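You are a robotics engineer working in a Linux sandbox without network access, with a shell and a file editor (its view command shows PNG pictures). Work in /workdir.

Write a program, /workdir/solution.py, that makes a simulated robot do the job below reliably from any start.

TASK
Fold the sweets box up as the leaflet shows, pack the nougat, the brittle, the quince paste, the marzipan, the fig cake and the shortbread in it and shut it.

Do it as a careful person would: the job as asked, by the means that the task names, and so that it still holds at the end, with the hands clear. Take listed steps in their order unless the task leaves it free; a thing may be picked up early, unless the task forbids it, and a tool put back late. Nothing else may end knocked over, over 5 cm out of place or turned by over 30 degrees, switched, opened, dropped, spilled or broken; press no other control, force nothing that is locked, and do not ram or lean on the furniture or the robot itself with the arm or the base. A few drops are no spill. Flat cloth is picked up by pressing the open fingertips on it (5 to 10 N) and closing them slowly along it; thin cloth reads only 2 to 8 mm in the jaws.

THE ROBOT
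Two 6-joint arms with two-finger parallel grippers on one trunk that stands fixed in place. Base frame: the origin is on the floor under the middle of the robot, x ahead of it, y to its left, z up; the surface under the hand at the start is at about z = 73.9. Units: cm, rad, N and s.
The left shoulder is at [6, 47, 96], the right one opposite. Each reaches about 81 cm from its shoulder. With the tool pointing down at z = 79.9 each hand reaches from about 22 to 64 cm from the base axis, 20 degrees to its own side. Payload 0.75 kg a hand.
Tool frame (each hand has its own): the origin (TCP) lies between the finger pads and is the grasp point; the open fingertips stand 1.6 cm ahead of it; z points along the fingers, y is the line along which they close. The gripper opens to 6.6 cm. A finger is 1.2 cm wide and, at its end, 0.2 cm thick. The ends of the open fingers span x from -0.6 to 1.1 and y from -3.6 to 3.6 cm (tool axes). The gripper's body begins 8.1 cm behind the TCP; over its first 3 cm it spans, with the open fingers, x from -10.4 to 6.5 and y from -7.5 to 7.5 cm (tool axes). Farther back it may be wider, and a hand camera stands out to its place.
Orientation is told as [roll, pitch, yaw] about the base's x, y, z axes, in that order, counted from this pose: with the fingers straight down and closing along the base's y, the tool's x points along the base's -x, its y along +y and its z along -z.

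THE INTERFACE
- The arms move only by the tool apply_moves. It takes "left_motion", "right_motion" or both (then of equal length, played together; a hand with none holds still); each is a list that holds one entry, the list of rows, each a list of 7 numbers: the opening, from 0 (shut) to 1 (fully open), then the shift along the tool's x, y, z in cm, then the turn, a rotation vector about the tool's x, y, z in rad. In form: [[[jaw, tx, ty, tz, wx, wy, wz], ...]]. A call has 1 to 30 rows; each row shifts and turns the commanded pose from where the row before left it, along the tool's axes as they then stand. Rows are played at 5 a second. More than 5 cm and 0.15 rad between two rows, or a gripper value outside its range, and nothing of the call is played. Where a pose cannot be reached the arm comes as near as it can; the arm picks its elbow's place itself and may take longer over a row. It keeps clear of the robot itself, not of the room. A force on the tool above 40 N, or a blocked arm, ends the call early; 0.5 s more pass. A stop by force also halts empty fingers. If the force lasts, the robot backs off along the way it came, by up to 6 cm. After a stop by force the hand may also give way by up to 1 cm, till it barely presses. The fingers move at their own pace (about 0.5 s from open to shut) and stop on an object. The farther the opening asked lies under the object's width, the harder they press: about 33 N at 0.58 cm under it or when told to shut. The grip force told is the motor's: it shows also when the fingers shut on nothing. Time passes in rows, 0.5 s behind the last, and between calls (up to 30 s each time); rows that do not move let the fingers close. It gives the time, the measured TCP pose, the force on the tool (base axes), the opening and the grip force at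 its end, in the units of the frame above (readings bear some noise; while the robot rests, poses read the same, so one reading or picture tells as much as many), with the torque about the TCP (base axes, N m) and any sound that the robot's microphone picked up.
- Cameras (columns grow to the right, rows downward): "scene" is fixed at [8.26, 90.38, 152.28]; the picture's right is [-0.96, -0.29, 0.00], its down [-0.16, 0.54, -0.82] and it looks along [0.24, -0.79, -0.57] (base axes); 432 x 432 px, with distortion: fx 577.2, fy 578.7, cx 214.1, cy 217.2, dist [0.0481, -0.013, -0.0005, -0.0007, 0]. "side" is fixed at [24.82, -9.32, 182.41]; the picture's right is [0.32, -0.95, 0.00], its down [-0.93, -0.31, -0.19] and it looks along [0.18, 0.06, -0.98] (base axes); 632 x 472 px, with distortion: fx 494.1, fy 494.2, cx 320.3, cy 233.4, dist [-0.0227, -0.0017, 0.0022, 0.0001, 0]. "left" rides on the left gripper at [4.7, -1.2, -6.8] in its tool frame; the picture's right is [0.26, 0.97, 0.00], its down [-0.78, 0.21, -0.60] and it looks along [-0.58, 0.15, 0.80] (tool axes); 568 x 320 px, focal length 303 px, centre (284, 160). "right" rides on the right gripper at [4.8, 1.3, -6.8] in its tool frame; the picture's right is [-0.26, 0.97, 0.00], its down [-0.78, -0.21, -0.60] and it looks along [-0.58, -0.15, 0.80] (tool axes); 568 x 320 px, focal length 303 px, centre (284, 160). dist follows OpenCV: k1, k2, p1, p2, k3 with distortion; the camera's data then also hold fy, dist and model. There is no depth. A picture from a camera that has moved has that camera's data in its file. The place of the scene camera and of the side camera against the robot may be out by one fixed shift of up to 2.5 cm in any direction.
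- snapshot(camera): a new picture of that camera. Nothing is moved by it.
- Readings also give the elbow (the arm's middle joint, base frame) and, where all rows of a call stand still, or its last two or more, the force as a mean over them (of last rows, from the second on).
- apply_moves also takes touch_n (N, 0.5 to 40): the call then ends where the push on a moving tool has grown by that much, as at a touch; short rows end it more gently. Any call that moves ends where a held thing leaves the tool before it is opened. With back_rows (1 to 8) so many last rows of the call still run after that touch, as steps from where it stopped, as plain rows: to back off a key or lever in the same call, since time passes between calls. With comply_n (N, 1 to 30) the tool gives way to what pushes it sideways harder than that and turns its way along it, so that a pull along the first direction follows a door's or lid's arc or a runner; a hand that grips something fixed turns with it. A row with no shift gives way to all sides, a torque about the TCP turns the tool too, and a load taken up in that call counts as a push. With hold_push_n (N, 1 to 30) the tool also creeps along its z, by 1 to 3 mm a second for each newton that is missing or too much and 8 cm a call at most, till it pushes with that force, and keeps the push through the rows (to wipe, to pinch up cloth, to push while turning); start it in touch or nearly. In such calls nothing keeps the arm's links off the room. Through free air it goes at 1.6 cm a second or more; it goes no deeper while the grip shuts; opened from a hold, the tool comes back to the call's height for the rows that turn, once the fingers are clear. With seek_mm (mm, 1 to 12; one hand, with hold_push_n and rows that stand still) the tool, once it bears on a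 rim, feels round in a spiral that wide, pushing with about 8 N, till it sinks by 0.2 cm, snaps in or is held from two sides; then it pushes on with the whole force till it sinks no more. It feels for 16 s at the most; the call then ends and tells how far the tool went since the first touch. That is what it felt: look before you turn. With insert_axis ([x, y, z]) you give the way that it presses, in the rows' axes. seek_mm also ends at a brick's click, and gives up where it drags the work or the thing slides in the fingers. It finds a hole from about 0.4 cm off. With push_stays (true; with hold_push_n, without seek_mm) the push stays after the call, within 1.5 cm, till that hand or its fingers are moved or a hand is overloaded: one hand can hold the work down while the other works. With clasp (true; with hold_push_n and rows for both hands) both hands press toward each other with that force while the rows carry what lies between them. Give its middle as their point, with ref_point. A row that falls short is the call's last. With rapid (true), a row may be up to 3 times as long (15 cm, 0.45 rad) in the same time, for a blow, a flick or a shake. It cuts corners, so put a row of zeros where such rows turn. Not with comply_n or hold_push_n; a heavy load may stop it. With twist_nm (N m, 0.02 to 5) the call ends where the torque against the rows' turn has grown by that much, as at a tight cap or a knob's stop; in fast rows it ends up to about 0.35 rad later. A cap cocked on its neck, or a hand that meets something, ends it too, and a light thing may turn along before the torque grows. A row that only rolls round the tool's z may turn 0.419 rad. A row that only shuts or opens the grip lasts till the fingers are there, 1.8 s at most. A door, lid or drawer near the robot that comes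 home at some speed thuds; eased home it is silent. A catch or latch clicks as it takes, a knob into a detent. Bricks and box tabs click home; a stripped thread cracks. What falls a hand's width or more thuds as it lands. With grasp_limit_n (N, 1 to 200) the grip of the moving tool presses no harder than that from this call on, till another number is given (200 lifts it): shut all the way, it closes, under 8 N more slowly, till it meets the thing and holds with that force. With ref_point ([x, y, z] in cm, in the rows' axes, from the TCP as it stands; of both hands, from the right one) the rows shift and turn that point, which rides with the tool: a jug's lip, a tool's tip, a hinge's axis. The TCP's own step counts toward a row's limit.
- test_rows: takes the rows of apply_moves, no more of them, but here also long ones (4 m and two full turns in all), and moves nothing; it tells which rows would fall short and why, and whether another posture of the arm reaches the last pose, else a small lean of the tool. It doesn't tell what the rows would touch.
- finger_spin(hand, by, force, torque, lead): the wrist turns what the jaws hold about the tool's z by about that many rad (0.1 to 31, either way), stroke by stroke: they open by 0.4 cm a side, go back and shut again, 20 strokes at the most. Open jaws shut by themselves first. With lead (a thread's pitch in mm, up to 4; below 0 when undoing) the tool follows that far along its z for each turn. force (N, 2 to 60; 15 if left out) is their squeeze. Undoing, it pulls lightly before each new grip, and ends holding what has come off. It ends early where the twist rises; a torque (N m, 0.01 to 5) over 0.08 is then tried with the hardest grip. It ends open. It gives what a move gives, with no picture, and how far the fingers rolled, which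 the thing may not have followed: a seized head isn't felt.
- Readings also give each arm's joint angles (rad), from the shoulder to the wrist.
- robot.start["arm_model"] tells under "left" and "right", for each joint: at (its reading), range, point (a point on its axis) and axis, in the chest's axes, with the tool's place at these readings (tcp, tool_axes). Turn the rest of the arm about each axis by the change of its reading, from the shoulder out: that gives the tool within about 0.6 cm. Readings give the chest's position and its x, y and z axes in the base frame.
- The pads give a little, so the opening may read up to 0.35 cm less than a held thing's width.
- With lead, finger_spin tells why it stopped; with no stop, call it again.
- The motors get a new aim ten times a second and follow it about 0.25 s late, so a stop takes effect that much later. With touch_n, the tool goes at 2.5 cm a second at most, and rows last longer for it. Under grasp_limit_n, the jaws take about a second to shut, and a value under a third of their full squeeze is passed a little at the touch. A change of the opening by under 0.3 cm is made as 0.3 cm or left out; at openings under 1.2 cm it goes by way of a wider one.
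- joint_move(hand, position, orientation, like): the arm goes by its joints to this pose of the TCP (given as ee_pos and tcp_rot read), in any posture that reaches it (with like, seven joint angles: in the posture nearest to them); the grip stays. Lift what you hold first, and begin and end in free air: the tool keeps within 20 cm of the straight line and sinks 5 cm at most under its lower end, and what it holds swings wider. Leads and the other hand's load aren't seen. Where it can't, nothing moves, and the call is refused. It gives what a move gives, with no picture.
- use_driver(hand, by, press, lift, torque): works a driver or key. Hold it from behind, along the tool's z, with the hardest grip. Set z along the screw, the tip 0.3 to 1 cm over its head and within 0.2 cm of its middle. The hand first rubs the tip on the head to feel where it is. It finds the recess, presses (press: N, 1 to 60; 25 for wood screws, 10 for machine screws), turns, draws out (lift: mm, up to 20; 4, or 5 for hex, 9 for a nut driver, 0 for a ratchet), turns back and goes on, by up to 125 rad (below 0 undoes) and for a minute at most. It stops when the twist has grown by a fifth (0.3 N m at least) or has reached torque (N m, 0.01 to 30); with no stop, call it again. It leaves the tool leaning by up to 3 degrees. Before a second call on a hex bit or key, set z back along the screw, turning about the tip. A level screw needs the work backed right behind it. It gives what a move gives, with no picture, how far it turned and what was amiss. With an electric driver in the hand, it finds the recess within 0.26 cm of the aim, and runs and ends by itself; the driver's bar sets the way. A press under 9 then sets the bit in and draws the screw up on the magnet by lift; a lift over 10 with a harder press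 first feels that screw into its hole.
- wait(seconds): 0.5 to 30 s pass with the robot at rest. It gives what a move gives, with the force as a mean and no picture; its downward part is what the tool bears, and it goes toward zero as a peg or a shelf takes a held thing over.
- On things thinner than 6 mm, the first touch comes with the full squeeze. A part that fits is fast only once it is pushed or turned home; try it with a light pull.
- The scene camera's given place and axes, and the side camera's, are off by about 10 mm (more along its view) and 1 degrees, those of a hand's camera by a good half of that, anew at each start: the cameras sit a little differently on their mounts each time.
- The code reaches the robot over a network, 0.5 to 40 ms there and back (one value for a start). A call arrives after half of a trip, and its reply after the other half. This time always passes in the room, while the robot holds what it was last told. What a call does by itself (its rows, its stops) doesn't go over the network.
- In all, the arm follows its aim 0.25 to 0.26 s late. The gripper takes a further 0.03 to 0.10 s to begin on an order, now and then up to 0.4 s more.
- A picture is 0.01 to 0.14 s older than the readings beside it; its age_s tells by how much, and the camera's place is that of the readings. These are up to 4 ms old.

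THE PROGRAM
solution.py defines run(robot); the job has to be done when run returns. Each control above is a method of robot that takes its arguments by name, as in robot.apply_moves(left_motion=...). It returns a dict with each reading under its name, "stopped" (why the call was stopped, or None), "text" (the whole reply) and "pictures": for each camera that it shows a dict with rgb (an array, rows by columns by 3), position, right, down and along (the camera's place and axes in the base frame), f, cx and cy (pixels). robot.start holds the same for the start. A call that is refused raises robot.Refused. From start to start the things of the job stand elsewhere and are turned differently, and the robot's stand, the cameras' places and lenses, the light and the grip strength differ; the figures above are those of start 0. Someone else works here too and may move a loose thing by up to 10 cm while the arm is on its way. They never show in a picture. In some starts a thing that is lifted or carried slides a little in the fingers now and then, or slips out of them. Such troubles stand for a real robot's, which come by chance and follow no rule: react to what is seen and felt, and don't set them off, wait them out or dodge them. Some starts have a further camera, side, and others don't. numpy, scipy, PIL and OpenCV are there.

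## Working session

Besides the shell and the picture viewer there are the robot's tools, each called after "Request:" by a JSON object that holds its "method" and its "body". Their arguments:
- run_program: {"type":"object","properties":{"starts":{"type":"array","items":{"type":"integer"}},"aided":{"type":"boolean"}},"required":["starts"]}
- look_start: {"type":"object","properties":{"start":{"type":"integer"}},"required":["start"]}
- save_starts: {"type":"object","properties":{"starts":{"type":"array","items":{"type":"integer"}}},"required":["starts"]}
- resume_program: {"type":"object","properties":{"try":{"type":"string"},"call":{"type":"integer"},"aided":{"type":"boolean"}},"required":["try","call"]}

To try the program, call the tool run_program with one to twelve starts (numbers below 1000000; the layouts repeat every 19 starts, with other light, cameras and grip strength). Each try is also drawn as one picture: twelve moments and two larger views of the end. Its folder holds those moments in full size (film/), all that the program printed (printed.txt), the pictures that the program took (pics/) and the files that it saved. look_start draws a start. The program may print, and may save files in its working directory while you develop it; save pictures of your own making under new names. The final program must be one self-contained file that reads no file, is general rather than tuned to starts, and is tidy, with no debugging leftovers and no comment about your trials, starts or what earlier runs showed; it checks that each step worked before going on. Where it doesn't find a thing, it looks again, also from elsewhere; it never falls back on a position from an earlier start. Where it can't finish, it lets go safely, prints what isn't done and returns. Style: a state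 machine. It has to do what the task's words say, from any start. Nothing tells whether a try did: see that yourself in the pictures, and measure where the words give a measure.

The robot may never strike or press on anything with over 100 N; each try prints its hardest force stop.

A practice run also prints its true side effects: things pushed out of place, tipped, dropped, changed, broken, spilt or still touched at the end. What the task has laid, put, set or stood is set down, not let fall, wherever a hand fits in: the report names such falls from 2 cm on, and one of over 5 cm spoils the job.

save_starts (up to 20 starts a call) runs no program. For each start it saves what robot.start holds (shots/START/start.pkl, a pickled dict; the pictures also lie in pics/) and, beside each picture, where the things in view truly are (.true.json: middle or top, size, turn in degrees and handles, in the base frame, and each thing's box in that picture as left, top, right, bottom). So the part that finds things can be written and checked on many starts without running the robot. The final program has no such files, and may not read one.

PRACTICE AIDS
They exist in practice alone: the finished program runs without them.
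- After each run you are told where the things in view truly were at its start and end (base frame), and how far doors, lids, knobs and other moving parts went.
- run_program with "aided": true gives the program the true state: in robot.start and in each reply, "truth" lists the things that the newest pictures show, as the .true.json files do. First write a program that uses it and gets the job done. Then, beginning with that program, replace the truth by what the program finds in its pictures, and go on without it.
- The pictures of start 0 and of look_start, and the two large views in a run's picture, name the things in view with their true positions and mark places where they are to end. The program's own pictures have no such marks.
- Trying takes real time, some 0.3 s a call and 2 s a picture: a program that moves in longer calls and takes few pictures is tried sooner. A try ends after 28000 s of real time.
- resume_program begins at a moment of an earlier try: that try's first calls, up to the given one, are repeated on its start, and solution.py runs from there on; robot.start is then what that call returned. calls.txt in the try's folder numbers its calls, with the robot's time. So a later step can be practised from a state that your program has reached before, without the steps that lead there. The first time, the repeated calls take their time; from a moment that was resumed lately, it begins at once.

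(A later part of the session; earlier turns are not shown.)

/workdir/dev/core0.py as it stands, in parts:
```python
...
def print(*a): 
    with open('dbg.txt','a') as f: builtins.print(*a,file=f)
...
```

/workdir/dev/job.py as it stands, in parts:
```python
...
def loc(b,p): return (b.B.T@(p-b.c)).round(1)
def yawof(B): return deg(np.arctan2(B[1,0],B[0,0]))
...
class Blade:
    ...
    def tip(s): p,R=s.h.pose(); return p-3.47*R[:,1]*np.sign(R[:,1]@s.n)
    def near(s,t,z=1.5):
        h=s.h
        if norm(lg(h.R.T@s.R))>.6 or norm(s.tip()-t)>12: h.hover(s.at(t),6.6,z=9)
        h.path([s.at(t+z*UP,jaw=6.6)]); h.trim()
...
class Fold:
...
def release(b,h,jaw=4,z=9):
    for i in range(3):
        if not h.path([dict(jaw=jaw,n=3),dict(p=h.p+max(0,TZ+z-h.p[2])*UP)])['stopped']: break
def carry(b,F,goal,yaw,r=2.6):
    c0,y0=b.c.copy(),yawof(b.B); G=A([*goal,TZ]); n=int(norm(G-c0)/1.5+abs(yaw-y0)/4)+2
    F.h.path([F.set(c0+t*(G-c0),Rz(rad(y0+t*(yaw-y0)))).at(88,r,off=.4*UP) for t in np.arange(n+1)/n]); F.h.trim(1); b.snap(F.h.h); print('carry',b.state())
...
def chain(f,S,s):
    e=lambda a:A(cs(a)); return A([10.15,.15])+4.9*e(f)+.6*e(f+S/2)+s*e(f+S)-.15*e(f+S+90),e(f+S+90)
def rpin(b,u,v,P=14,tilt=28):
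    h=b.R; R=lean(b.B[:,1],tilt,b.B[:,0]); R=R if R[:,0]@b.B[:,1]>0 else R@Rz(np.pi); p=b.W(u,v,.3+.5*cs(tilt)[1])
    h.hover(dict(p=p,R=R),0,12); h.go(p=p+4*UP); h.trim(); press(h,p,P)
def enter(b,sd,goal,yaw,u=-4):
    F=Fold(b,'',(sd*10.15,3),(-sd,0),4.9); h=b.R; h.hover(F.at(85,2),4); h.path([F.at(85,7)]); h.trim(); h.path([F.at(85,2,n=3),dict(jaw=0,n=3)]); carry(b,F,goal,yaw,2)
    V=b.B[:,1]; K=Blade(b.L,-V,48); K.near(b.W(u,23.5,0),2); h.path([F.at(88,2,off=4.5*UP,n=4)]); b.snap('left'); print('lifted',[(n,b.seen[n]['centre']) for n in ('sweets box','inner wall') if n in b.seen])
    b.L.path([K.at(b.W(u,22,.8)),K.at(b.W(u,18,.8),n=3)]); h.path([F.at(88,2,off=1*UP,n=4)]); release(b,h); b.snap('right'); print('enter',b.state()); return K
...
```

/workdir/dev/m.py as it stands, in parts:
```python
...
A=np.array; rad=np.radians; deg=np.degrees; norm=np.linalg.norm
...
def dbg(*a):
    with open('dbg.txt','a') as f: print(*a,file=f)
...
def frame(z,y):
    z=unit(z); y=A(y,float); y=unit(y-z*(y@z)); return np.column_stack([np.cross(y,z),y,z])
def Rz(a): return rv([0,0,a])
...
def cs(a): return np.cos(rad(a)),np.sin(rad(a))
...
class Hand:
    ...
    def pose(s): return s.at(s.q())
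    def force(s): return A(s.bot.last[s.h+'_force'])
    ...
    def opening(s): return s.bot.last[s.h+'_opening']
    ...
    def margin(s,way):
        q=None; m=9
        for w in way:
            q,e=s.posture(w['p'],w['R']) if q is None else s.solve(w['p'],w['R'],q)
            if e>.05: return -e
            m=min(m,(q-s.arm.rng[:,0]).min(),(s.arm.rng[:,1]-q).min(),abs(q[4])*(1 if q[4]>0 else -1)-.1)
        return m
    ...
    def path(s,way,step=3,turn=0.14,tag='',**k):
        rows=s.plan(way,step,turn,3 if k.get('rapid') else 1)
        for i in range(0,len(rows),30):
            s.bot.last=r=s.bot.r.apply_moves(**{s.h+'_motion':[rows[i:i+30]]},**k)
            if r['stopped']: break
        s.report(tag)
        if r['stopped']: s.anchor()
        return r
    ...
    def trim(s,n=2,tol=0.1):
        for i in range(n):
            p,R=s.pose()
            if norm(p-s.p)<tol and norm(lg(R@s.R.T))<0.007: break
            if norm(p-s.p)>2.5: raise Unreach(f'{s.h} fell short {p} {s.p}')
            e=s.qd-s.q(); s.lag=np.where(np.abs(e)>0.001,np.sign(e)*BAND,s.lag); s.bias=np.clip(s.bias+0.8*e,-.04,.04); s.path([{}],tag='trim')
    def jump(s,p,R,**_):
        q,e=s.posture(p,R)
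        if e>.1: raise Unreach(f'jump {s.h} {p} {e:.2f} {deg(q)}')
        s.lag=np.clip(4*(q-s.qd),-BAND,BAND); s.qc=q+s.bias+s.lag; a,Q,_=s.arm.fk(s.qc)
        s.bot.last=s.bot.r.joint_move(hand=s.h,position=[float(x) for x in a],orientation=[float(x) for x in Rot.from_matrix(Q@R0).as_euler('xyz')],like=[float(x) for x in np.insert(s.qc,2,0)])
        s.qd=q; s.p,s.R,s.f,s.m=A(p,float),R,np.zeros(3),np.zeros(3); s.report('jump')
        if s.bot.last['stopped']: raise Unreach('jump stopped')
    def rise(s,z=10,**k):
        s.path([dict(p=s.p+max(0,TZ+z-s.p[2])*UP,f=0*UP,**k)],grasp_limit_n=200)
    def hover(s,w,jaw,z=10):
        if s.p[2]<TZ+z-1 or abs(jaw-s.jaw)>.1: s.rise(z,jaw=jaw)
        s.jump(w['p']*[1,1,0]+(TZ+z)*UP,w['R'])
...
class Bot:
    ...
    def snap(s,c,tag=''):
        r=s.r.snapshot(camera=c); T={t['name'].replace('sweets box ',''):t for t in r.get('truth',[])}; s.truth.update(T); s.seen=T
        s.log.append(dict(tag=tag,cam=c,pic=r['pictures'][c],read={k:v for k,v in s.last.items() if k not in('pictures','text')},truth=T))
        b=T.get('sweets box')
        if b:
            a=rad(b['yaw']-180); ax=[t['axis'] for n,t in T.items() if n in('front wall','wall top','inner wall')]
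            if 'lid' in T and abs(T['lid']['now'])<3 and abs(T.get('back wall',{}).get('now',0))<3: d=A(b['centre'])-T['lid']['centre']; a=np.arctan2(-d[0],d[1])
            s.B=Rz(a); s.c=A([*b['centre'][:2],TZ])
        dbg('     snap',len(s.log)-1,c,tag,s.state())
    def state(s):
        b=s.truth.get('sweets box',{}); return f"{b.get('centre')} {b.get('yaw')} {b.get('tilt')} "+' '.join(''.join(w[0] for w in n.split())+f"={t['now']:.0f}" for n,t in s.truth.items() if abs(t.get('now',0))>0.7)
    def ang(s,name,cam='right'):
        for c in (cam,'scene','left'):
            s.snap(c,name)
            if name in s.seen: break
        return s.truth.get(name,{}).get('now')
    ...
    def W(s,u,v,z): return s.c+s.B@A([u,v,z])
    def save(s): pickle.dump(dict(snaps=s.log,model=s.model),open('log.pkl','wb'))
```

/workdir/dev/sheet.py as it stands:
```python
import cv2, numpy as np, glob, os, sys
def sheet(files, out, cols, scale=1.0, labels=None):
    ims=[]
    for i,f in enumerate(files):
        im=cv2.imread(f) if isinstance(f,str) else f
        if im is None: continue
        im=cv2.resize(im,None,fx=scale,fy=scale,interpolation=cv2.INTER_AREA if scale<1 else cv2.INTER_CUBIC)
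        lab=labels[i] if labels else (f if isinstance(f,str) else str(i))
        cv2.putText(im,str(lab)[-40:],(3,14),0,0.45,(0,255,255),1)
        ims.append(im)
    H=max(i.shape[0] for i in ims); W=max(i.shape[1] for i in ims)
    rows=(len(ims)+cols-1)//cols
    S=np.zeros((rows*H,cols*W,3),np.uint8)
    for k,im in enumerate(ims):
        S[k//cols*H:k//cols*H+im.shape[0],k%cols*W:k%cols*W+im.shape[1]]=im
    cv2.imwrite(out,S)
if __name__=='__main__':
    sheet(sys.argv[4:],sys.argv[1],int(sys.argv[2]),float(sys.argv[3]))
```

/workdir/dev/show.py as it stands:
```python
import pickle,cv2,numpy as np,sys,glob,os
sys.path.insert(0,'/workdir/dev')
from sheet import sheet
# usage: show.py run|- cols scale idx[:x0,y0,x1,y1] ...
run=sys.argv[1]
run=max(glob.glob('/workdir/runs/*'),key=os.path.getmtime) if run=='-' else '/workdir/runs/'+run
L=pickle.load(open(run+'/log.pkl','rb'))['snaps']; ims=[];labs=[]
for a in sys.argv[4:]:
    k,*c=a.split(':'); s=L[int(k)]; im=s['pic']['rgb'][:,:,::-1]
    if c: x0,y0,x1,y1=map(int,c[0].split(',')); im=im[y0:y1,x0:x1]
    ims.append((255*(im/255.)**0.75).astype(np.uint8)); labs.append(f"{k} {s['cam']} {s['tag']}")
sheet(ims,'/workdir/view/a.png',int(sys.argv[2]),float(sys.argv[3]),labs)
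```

Request:
{"method": "resume_program", "body": {"try": "059_start17", "call": 263, "aided": true}}

```text
start 17: the program ran to its end; ended at 399 s after 67 calls; force stops 0; side effects: sweets box is still touched; sweets box inner is still touched; picture: runs/060_start17/film.png
truly, at the start (base frame, cm): sweets box middle [41.2, -15.1, 74.0], turned -179.0 degrees; nougat middle [28.4, 10.8, 74.8], turned 5.0 degrees; sweets box inside top [41.2, -15.3, 74.2], turned -179.0 degrees; brittle middle [29.3, 21.3, 74.8], turned -24.0 degrees; quince paste middle [39.0, 9.9, 74.8], turned -4.0 degrees; marzipan middle [40.4, 23.0, 74.8], turned -30.0 degrees; fig cake middle [56.7, 9.2, 74.8], turned 20.0 degrees; shortbread middle [48.5, 11.5, 74.8], turned 36.0 degrees; sweets box inner wall middle [40.9, 3.0, 74.0], turned to 0.0 degrees (shut 90.0, open 0.0); sweets box right side middle [28.6, -15.4, 74.0], turned to 0.0 degrees (shut 90.0, open 0.0); sweets box wall top middle [40.9, 0.3, 74.0], turned to -0.0 degrees (shut 90.0, open 0.0); sweets box right front ear middle [28.4, -2.6, 74.0], turned to -0.0 degrees (shut 90.0, open 0.0); sweets box front wall middle [41.0, -2.5, 74.0], turned to -0.0 degrees (shut 90.0, open 0.0); sweets box right back ear middle [28.8, -27.9, 74.0], turned to 0.0 degrees (shut 90.0, open 0.0); sweets box back wall middle [41.4, -27.8, 74.0], turned to -0.0 degrees (shut 90.0, open 0.0); sweets box left side middle [53.8, -14.9, 74.0], turned to 0.0 degrees (shut 90.0, open 0.0)
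truly, at the end (base frame, cm): sweets box middle [35.5, -16.1, 74.0], turned -176.0 degrees; nougat middle [28.0, 6.5, 74.8], turned 5.0 degrees; sweets box inside top [35.6, -16.3, 74.2], turned -176.0 degrees; brittle middle [29.3, 21.3, 74.8], turned -24.0 degrees; quince paste middle [39.0, 9.9, 74.8], turned -4.0 degrees; marzipan middle [40.4, 23.0, 74.8], turned -30.0 degrees; fig cake middle [56.7, 9.2, 74.8], turned 20.0 degrees; shortbread middle [48.5, 11.5, 74.8], turned 36.0 degrees; sweets box front wall middle [34.8, -5.9, 76.5], turned to 88.4 degrees (shut 90.0, open 0.0); sweets box inner wall middle [34.9, -7.6, 76.4], turned to 7.9 degrees (shut 90.0, open 0.0); sweets box wall top middle [34.8, -6.1, 78.7], turned to 139.9 degrees (shut 90.0, open 0.0); sweets box right front ear middle [24.6, -9.9, 76.6], turned to 167.1 degrees (shut 90.0, open 0.0); sweets box right side middle [24.5, -16.9, 76.3], turned to 68.3 degrees (shut 90.0, open 0.0); sweets box right back ear middle [27.8, -26.9, 77.3], turned to 81.3 degrees (shut 90.0, open 0.0); sweets box back wall middle [36.5, -28.7, 74.1], turned to 0.0 degrees (shut 90.0, open 0.0); sweets box left back ear middle [44.8, -25.9, 77.3], turned to 77.4 degrees (shut 90.0, open 0.0)
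truly, parts that move: sweets box inner wall turns from 90 (shut) to 0 (open) degrees: 0 at the start, 0 to 11 on the way, 7.9 at the end; sweets box right side turns from 90 (shut) to 0 (open) degrees: 0 at the start, 0 to 135.6 on the way, 68.3 at the end; sweets box wall top turns from 90 (shut) to 0 (open) degrees: -0 at the start, -0.2 to 139.9 on the way, 139.9 at the end; sweets box right front ear turns from 90 (shut) to 0 (open) degrees: -0 at the start, -38.1 to 167.1 on the way, 167.1 at the end; sweets box front wall turns from 90 (shut) to 0 (open) degrees: -0 at the start, -2.9 to 105.6 on the way, 88.4 at the end; sweets box right back ear turns from 90 (shut) to 0 (open) degrees: 0 at the start, -13 to 149.8 on the way, 81.3 at the end; sweets box back wall turns from 90 (shut) to 0 (open) degrees: -0 at the start, -1.9 to 1.3 on the way, 0 at the end; sweets box left side turns from 90 (shut) to 0 (open) degrees: 0 at the start, 0 to 87.8 on the way, 69.8 at the end
turn (0.19, -17.1) (0.22, 154.4, 86.6) [43.7, -20.8, 74.1] -175.0 0 rfe=83 rs=80 lfe=81 ls=81 rbe=81
carry [35.4, -15.2, 74.2] 179.0 1 rfe=83 rs=80 lfe=81 ls=87 rbe=81 lbe=77
lifted [('sweets box', [34.8, -14.6, 76.7]), ('inner wall', [34.4, 3.6, 76.6])]
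enter [35.5, -15.8, 74.3] -176.0 2 rfe=83 fw=3 wt=2 rs=80 iw=2 lfe=81 ls=81 rbe=81 lbe=77
curl
 (array([-4.3, 13.7,  6.6]), array([-3.,  6.,  1.]), '[35.5, -16.1, 74.0] -176.0 0 rfe=83 fw=54 wt=7 rs=80 iw=6 lfe=81 ls=81 rbe=81 lbe=77')
 (array([-4.1,  8.5,  5.7]), array([-5., 13.,  6.]), '[35.5, -16.1, 74.0] -176.0 0 rfe=150 fw=103 wt=5 rs=72 iw=2 lfe=81 ls=81 rbe=81 lbe=77')
 [35.5, -16.1, 74.0] -176.0 0 rfe=150 fw=49 wt=1 rs=71 iw=1 lfe=81 ls=70 rbe=81 lbe=77
fork [-4.4  9.3  5.7] [-2. 10.  6.] 4.58 0.0 [35.5, -16.1, 74.0] -176.0 0 rfe=148 fw=104 wt=12 rs=70 iw=8 lfe=81 ls=70 rbe=81 lbe=77 None []
fork [-4.4  8.5  4.8] [-2.  2. 11.] 4.51 2.6 [35.5, -16.1, 74.0] -176.0 0 rfe=141 fw=104 wt=49 rs=67 iw=11 lfe=81 ls=70 rbe=81 lbe=77 None []
fork [-4.4  8.3  5.1] [-6.  9. 22.] 3.94 0.5 [35.5, -16.1, 74.0] -176.0 0 rfe=149 fw=105 wt=53 rs=69 iw=11 lfe=81 ls=70 rbe=81 lbe=77 None []
fork [-4.4  9.2  1.4] [-3.  6.  6.] 3.33 0.7 [35.5, -16.1, 74.0] -176.0 0 rfe=167 fw=88 wt=140 rs=68 iw=8 lfe=81 ls=70 rbe=81 lbe=77 None []
FAIL left [30.86 -7.05 75.07] 0.15 [66.23 68.67 29.58 -0.27 79.38 69.12]
[35.5, -16.1, 74.0] -176.0 0 rfe=167 fw=88 wt=140 rs=68 iw=8 lfe=81 ls=70 rbe=81 lbe=77
```

```bash
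cd /workdir; grep snap runs/060_start17/dbg.txt | cut -c1-150; python3 dev/show.py 060_start17 3 1.1 9 10 11 12 13 14 15 16 17 18
```

```text
     snap 0 scene  [43.7, -20.8, 74.1] -175.0 0 rfe=-18 rs=80 lfe=81 ls=81 rbe=81
     snap 1 right  [43.7, -20.8, 74.1] -175.0 0 rfe=-18 rs=80 lfe=81 ls=81 rbe=81
     snap 2 right  [43.7, -20.8, 74.1] -175.0 0 rfe=-18 rs=80 lfe=81 ls=81 rbe=81
     snap 3 right right front ear [43.7, -20.8, 74.3] -175.0 2 rfe=-17 fw=2 rs=88 lfe=81 ls=81 rbe=81
     snap 4 right right front ear [43.7, -20.8, 74.1] -175.0 0 rfe=154 rs=87 lfe=81 ls=81 rbe=81
     snap 5 right right side [43.7, -20.8, 74.1] -175.0 0 rfe=154 rs=87 lfe=81 ls=81 rbe=81
     snap 6 right  [43.7, -20.8, 74.1] -175.0 0 rfe=83 rs=80 lfe=81 ls=81 rbe=81
     snap 7 right  [35.4, -15.2, 74.2] 179.0 1 rfe=83 rs=80 lfe=81 ls=87 rbe=81 lbe=77
     snap 8 left  [34.8, -14.6, 76.7] -179.0 11 rfe=83 rs=80 lfe=81 ls=77 rbe=81 lbe=77
     snap 9 right  [35.5, -15.8, 74.3] -176.0 2 rfe=83 fw=3 wt=2 rs=80 iw=2 lfe=81 ls=81 rbe=81 lbe=77
     snap 10 left  [35.5, -16.1, 74.0] -176.0 0 rfe=83 fw=6 wt=3 rs=80 iw=2 lfe=81 ls=81 rbe=81 lbe=77
     snap 11 left  [35.5, -16.1, 74.0] -176.0 0 rfe=83 fw=54 wt=7 rs=80 iw=6 lfe=81 ls=81 rbe=81 lbe=77
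     snap 12 left  [35.5, -16.1, 74.0] -176.0 0 rfe=150 fw=103 wt=5 rs=72 iw=2 lfe=81 ls=81 rbe=81 lbe=77
     snap 13 left  [35.5, -16.1, 74.0] -176.0 0 rfe=150 fw=49 wt=1 rs=71 iw=1 lfe=81 ls=70 rbe=81 lbe=77
     snap 14 left  [35.5, -16.1, 74.0] -176.0 0 rfe=148 fw=104 wt=12 rs=70 iw=8 lfe=81 ls=70 rbe=81 lbe=77
     snap 15 left  [35.5, -16.1, 74.0] -176.0 0 rfe=141 fw=104 wt=49 rs=67 iw=11 lfe=81 ls=70 rbe=81 lbe=77
     snap 16 left  [35.5, -16.1, 74.0] -176.0 0 rfe=149 fw=105 wt=53 rs=69 iw=11 lfe=81 ls=70 rbe=81 lbe=77
     snap 17 left  [35.5, -16.1, 74.0] -176.0 0 rfe=167 fw=88 wt=140 rs=68 iw=8 lfe=81 ls=70 rbe=81 lbe=77
     snap 18 scene  [35.5, -16.1, 74.0] -176.0 0 rfe=167 fw=88 wt=140 rs=68 iw=8 lfe=81 ls=70 rbe=81 lbe=77
     snap 19 right  [35.5, -16.1, 74.0] -176.0 0 rfe=167 fw=88 wt=140 rs=68 iw=8 lfe=81 ls=70 rbe=81 lbe=77
```

View /workdir/view/a.png

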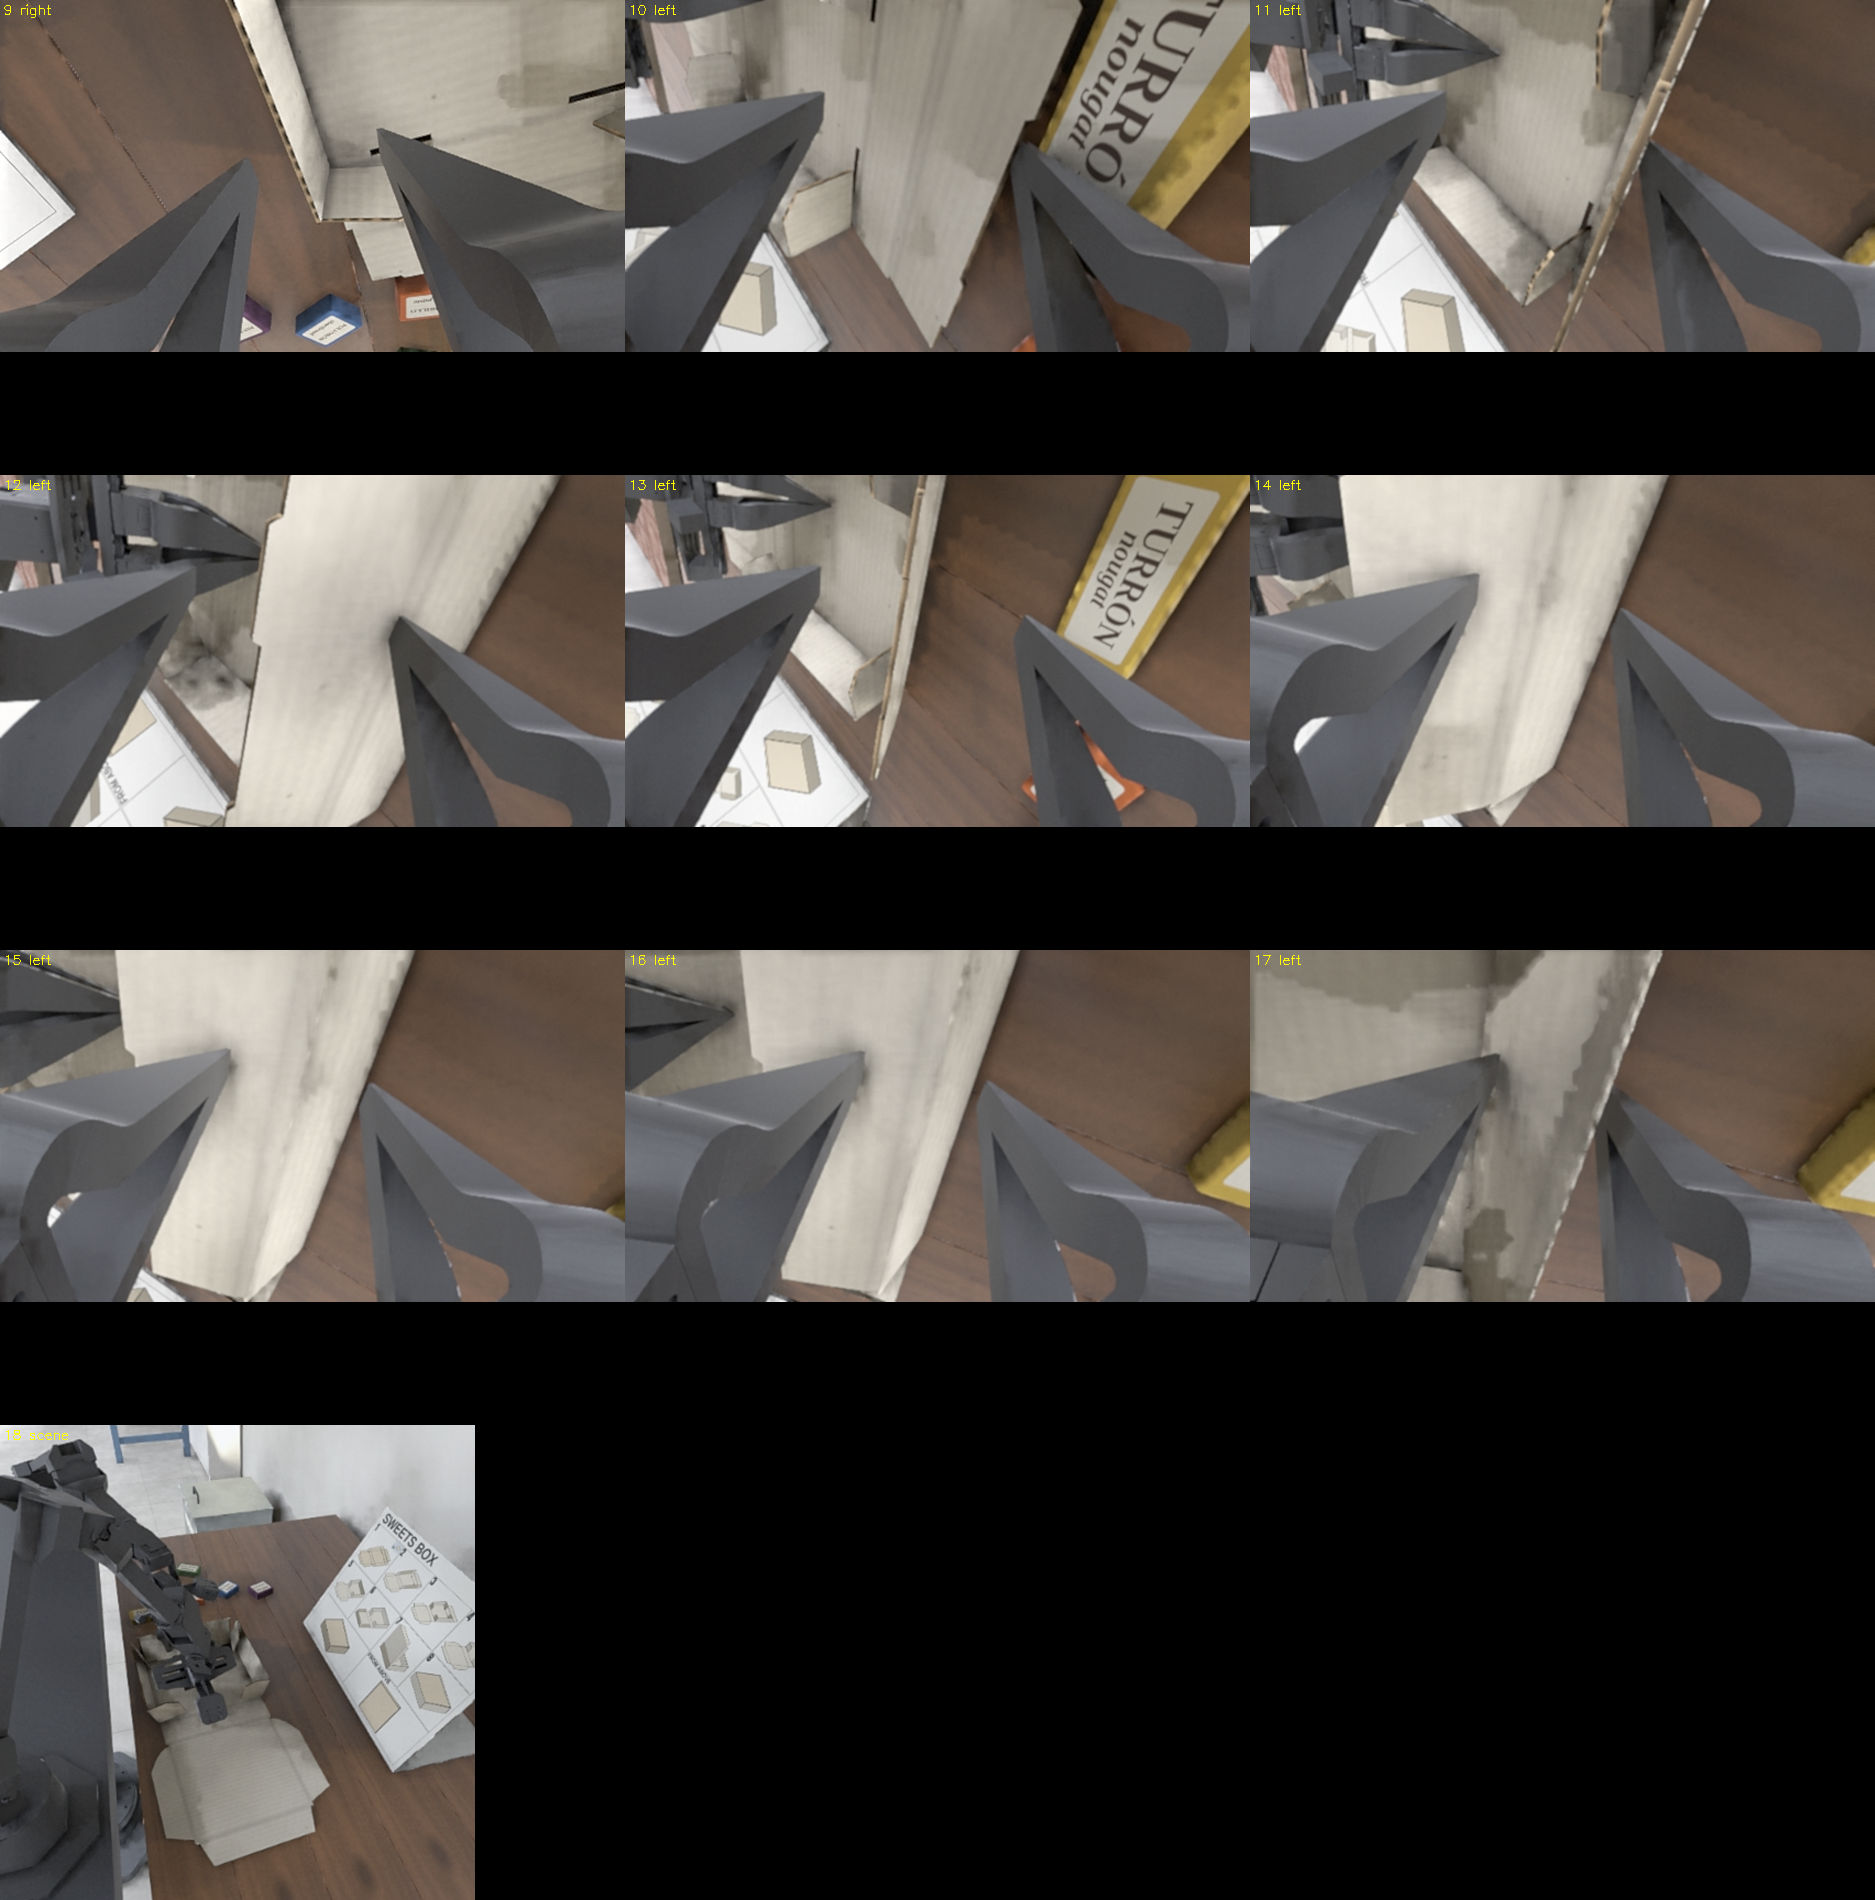

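```bash
cd /workdir
sed -n 280,292p runs/060_start17/calls.txt
python3 - <<'EOF'
import re
s=open('/workdir/dev/job.py').read()
s=s[:s.index('def enter(')]
s+='''def enter(b,sd,goal,yaw,u=-3):
    F=Fold(b,'',(sd*10.15,1),(-sd,0),4.9); h=b.R; h.hover(F.at(85,2),4); h.path([F.at(85,7)]); h.trim(); h.path([F.at(85,2,n=3),dict(jaw=0,n=3)]); carry(b,F,goal,yaw,2)
    V=b.B[:,1]; K=Blade(b.L,-V,48); K.near(b.W(u,23.5,0),3); h.path([F.at(88,2,off=5.5*UP,n=4)]); b.snap('left'); print('lifted',[(n,b.seen[n]['centre']) for n in ('sweets box','inner wall') if n in b.seen])
    b.L.path([K.at(b.W(u,22,1.6)),K.at(b.W(u,18,1.6),n=3)]); h.path([F.at(88,2,off=1*UP,n=4)]); release(b,h); b.snap('right'); print('enter',b.state()); return K
def curl(b,K,u=-3):
    h=b.L; V=b.B[:,1]; way=[]
    for f in (15,25,35,45,55,65,73,73,73):
        (v,z),(nv,nz)=chain(f,12,3.0); way.append(K.at(b.W(u,v,z),(2+f/60)*(nv*V+nz*UP)))
    h.path(way); b.snap('left'); print('curl',loc(b,K.tip()),h.force().round(),b.state())
    h.path([K.at(b.W(u,16,7),n=3),K.at(b.W(u,21,7),n=2),K.at(b.W(u,27,13))]); b.snap('left'); print('curl',b.state())
def crease(b,f0,goal,yaw,top=146,low=14):
    h=b.R; c,B=b.c.copy(),b.B.copy(); sg=1
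    def at(f,psi,s=1.4,pose=None,**k):
        c_,B_=pose or (c,B); V=B_[:,1]; (v,z),_=chain(f,psi-f,s); d=V*cs(psi)[0]+UP*cs(psi)[1]; n=-V*cs(psi)[1]+UP*cs(psi)[0]
        return dict(p=c_+B_@[0,v,z]+.15*n,R=frame(-d,sg*n),**k)
    U=B[:,0]; rollw=lambda:[at(f0,a,m=U*.25,f=-3*UP) for a in np.linspace(70,top,10)]+[at(f,top,m=U*.35,f=-9*UP) for f in np.linspace(f0,low,3)]
    m=[]
    for sg in (1,-1): m.append(h.margin([at(f0,62)]+rollw()))
    sg=(1,-1)[int(np.argmax(m))]; dbg('margins',m)
    w=at(f0,f0+2); R=at(f0,62)['R']; h.rise(14,jaw=4.5); h.jump(w['p']-6.5*R[:,2],R); h.trim(); h.path([dict(p=w['p'],n=3),dict(jaw=0,n=4)],grasp_limit_n=200); b.snap('right'); print('grip',h.opening(),b.state())
    h.path(rollw()+[dict(n=20)]); b.snap('right'); print('rolled',h.opening(),h.force().round(),b.state())
    h.path([at(f,a,f=O) for f,a in zip(np.linspace(low,30,6),np.linspace(top-5,100,6))]); y0=yawof(B); G=A([*goal,TZ]); b.snap('right'); print('back',b.state())
    h.path([at(30,100,pose=(c+t*(G-c),Rz(rad(y0+t*(yaw-y0))))) for t in np.arange(1,9)/8]); h.trim(1); release(b,h,3,12); b.snap('right'); print('creased',b.state())
def fork(b,u=-3):
    h=b.L; V=b.B[:,1]; c,B=b.c.copy(),b.B.copy()
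    def at(v,z,lam,o,fv=0,fz=0,**k):
        K=Blade(h,-V,lam); f=fv*V+fz*UP; r=o/2*K.n
        return dict(p=c+B@[u,v,z]-r,R=K.R,jaw=o,f=f,m=np.cross(r,f)/100,**k)
    h.path([at(19,10,35,4.8),at(18,6.8,35,4.8)]); h.trim()
    for way in ([at(13,7,35,4.8,n=3),at(10.5,7.2,35,4.8,-2,-1,n=2),at(9.3,7,35,4.8,-2,-2,n=2)],[at(7.4,6.6,32,4.6,-4,-3,n=3)],[at(7,5.5,25,4.5,-3,-5,n=3)],[at(7.1,3.8,12,3.9,0,-7,n=3)],[at(7.4,2,2,3.3,0,-7,n=3)],[at(7.9,1.3,0,2.7,0,-3,n=2),at(8.6,1.2,0,1.9,0,-1,n=2),at(9.4,1.2,0,.9,0,-1,n=2),dict(jaw=0,n=5)]):
        r=h.path(way,grasp_limit_n=200); b.snap('left'); b.snap('right'); print('fork',loc(b,h.pose()[0]),h.force().round(),h.opening(),b.last['left_finger_force'],b.state(),r['stopped'],[l for l in r['text'].split('\\n') if 'sound' in l or 'click' in l])
    b.snap('scene'); release(b,h,4,10); b.snap('left'); print('released',b.state())
'''
open('/workdir/dev/job.py','w').write(s)
s=open('/workdir/dev/m.py').read()
s=s.replace("s.truth.update(T); s.seen=T","s.truth.update(T); s.seen=T; s.when={**getattr(s,'when',{}),**{n:s.last['time_s'] for n in T}}")
s=s.replace("""f"={t['now']:.0f}" for""","""f"={t['now']:.0f}"+'?'*(s.when[n]<s.last['time_s']-.3) for""")
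open('/workdir/dev/m.py','w').write(s)
EOF
cat > solution.py <<'EOF'
import sys,time; sys.path.insert(0,'/workdir/dev')
from job import *
def run(robot):
    b=Bot(robot,17); b.snap('scene'); b.snap('right')
    try:
        K=enter(b,-1,(38,-25),0); rpin(b,-2,-2.5); b.snap('left'); curl(b,K); b.R.rise(12); b.snap('right')
        crease(b,b.ang('front wall'),(34,-13),0); rpin(b,-2,-2.5); b.snap('left'); fork(b); b.R.rise(12)
    except (Unreach,robot.Refused) as e: print('FAIL',e)
    finally: b.snap('scene'); b.snap('right'); print(b.state()); b.save()
EOF
```

```text
280 348.4 s snapshot
281 351.2 s apply_moves
282 354.0 s apply_moves
283 354.0 s snapshot
284 355.7 s apply_moves
285 356.5 s apply_moves
286 358.6 s joint_move
287 359.3 s apply_moves
288 360.1 s apply_moves
289 360.8 s apply_moves
290 363.1 s apply_moves
291 365.9 s apply_moves
292 366.6 s apply_moves
```

```bash
cd /workdir; cat solution.py; wc -l dev/*.py; cat dev/last.sh
```

```text
import sys,time; sys.path.insert(0,'/workdir/dev')
from job import *
def run(robot):
    b=Bot(robot,17); b.snap('scene'); b.snap('right')
    try:
        K=enter(b,-1,(38,-25),0); rpin(b,-2,-2.5); b.snap('left'); curl(b,K); b.R.rise(12); b.snap('right')
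        crease(b,b.ang('front wall'),(34,-13),0); rpin(b,-2,-2.5); b.snap('left'); fork(b); b.R.rise(12)
    except (Unreach,robot.Refused) as e: print('FAIL',e)
    finally: b.snap('scene'); b.snap('right'); print(b.state()); b.save()
   22 dev/armerr.py
   21 dev/armerr2.py
   88 dev/blankfit.py
   21 dev/camlib.py
   76 dev/core0.py
   76 dev/core1.py
   62 dev/fingerfit.py
   19 dev/ident.py
  204 dev/job.py
  118 dev/job_old.py
   18 dev/layouts.py
  158 dev/m.py
   18 dev/servo.py
   18 dev/sheet.py
   12 dev/show.py
   46 dev/steps.py
   13 dev/stub.py
  990 total
R=$(ls -dt /workdir/runs/* | head -1); cut -c1-190 $R/dbg.txt
```

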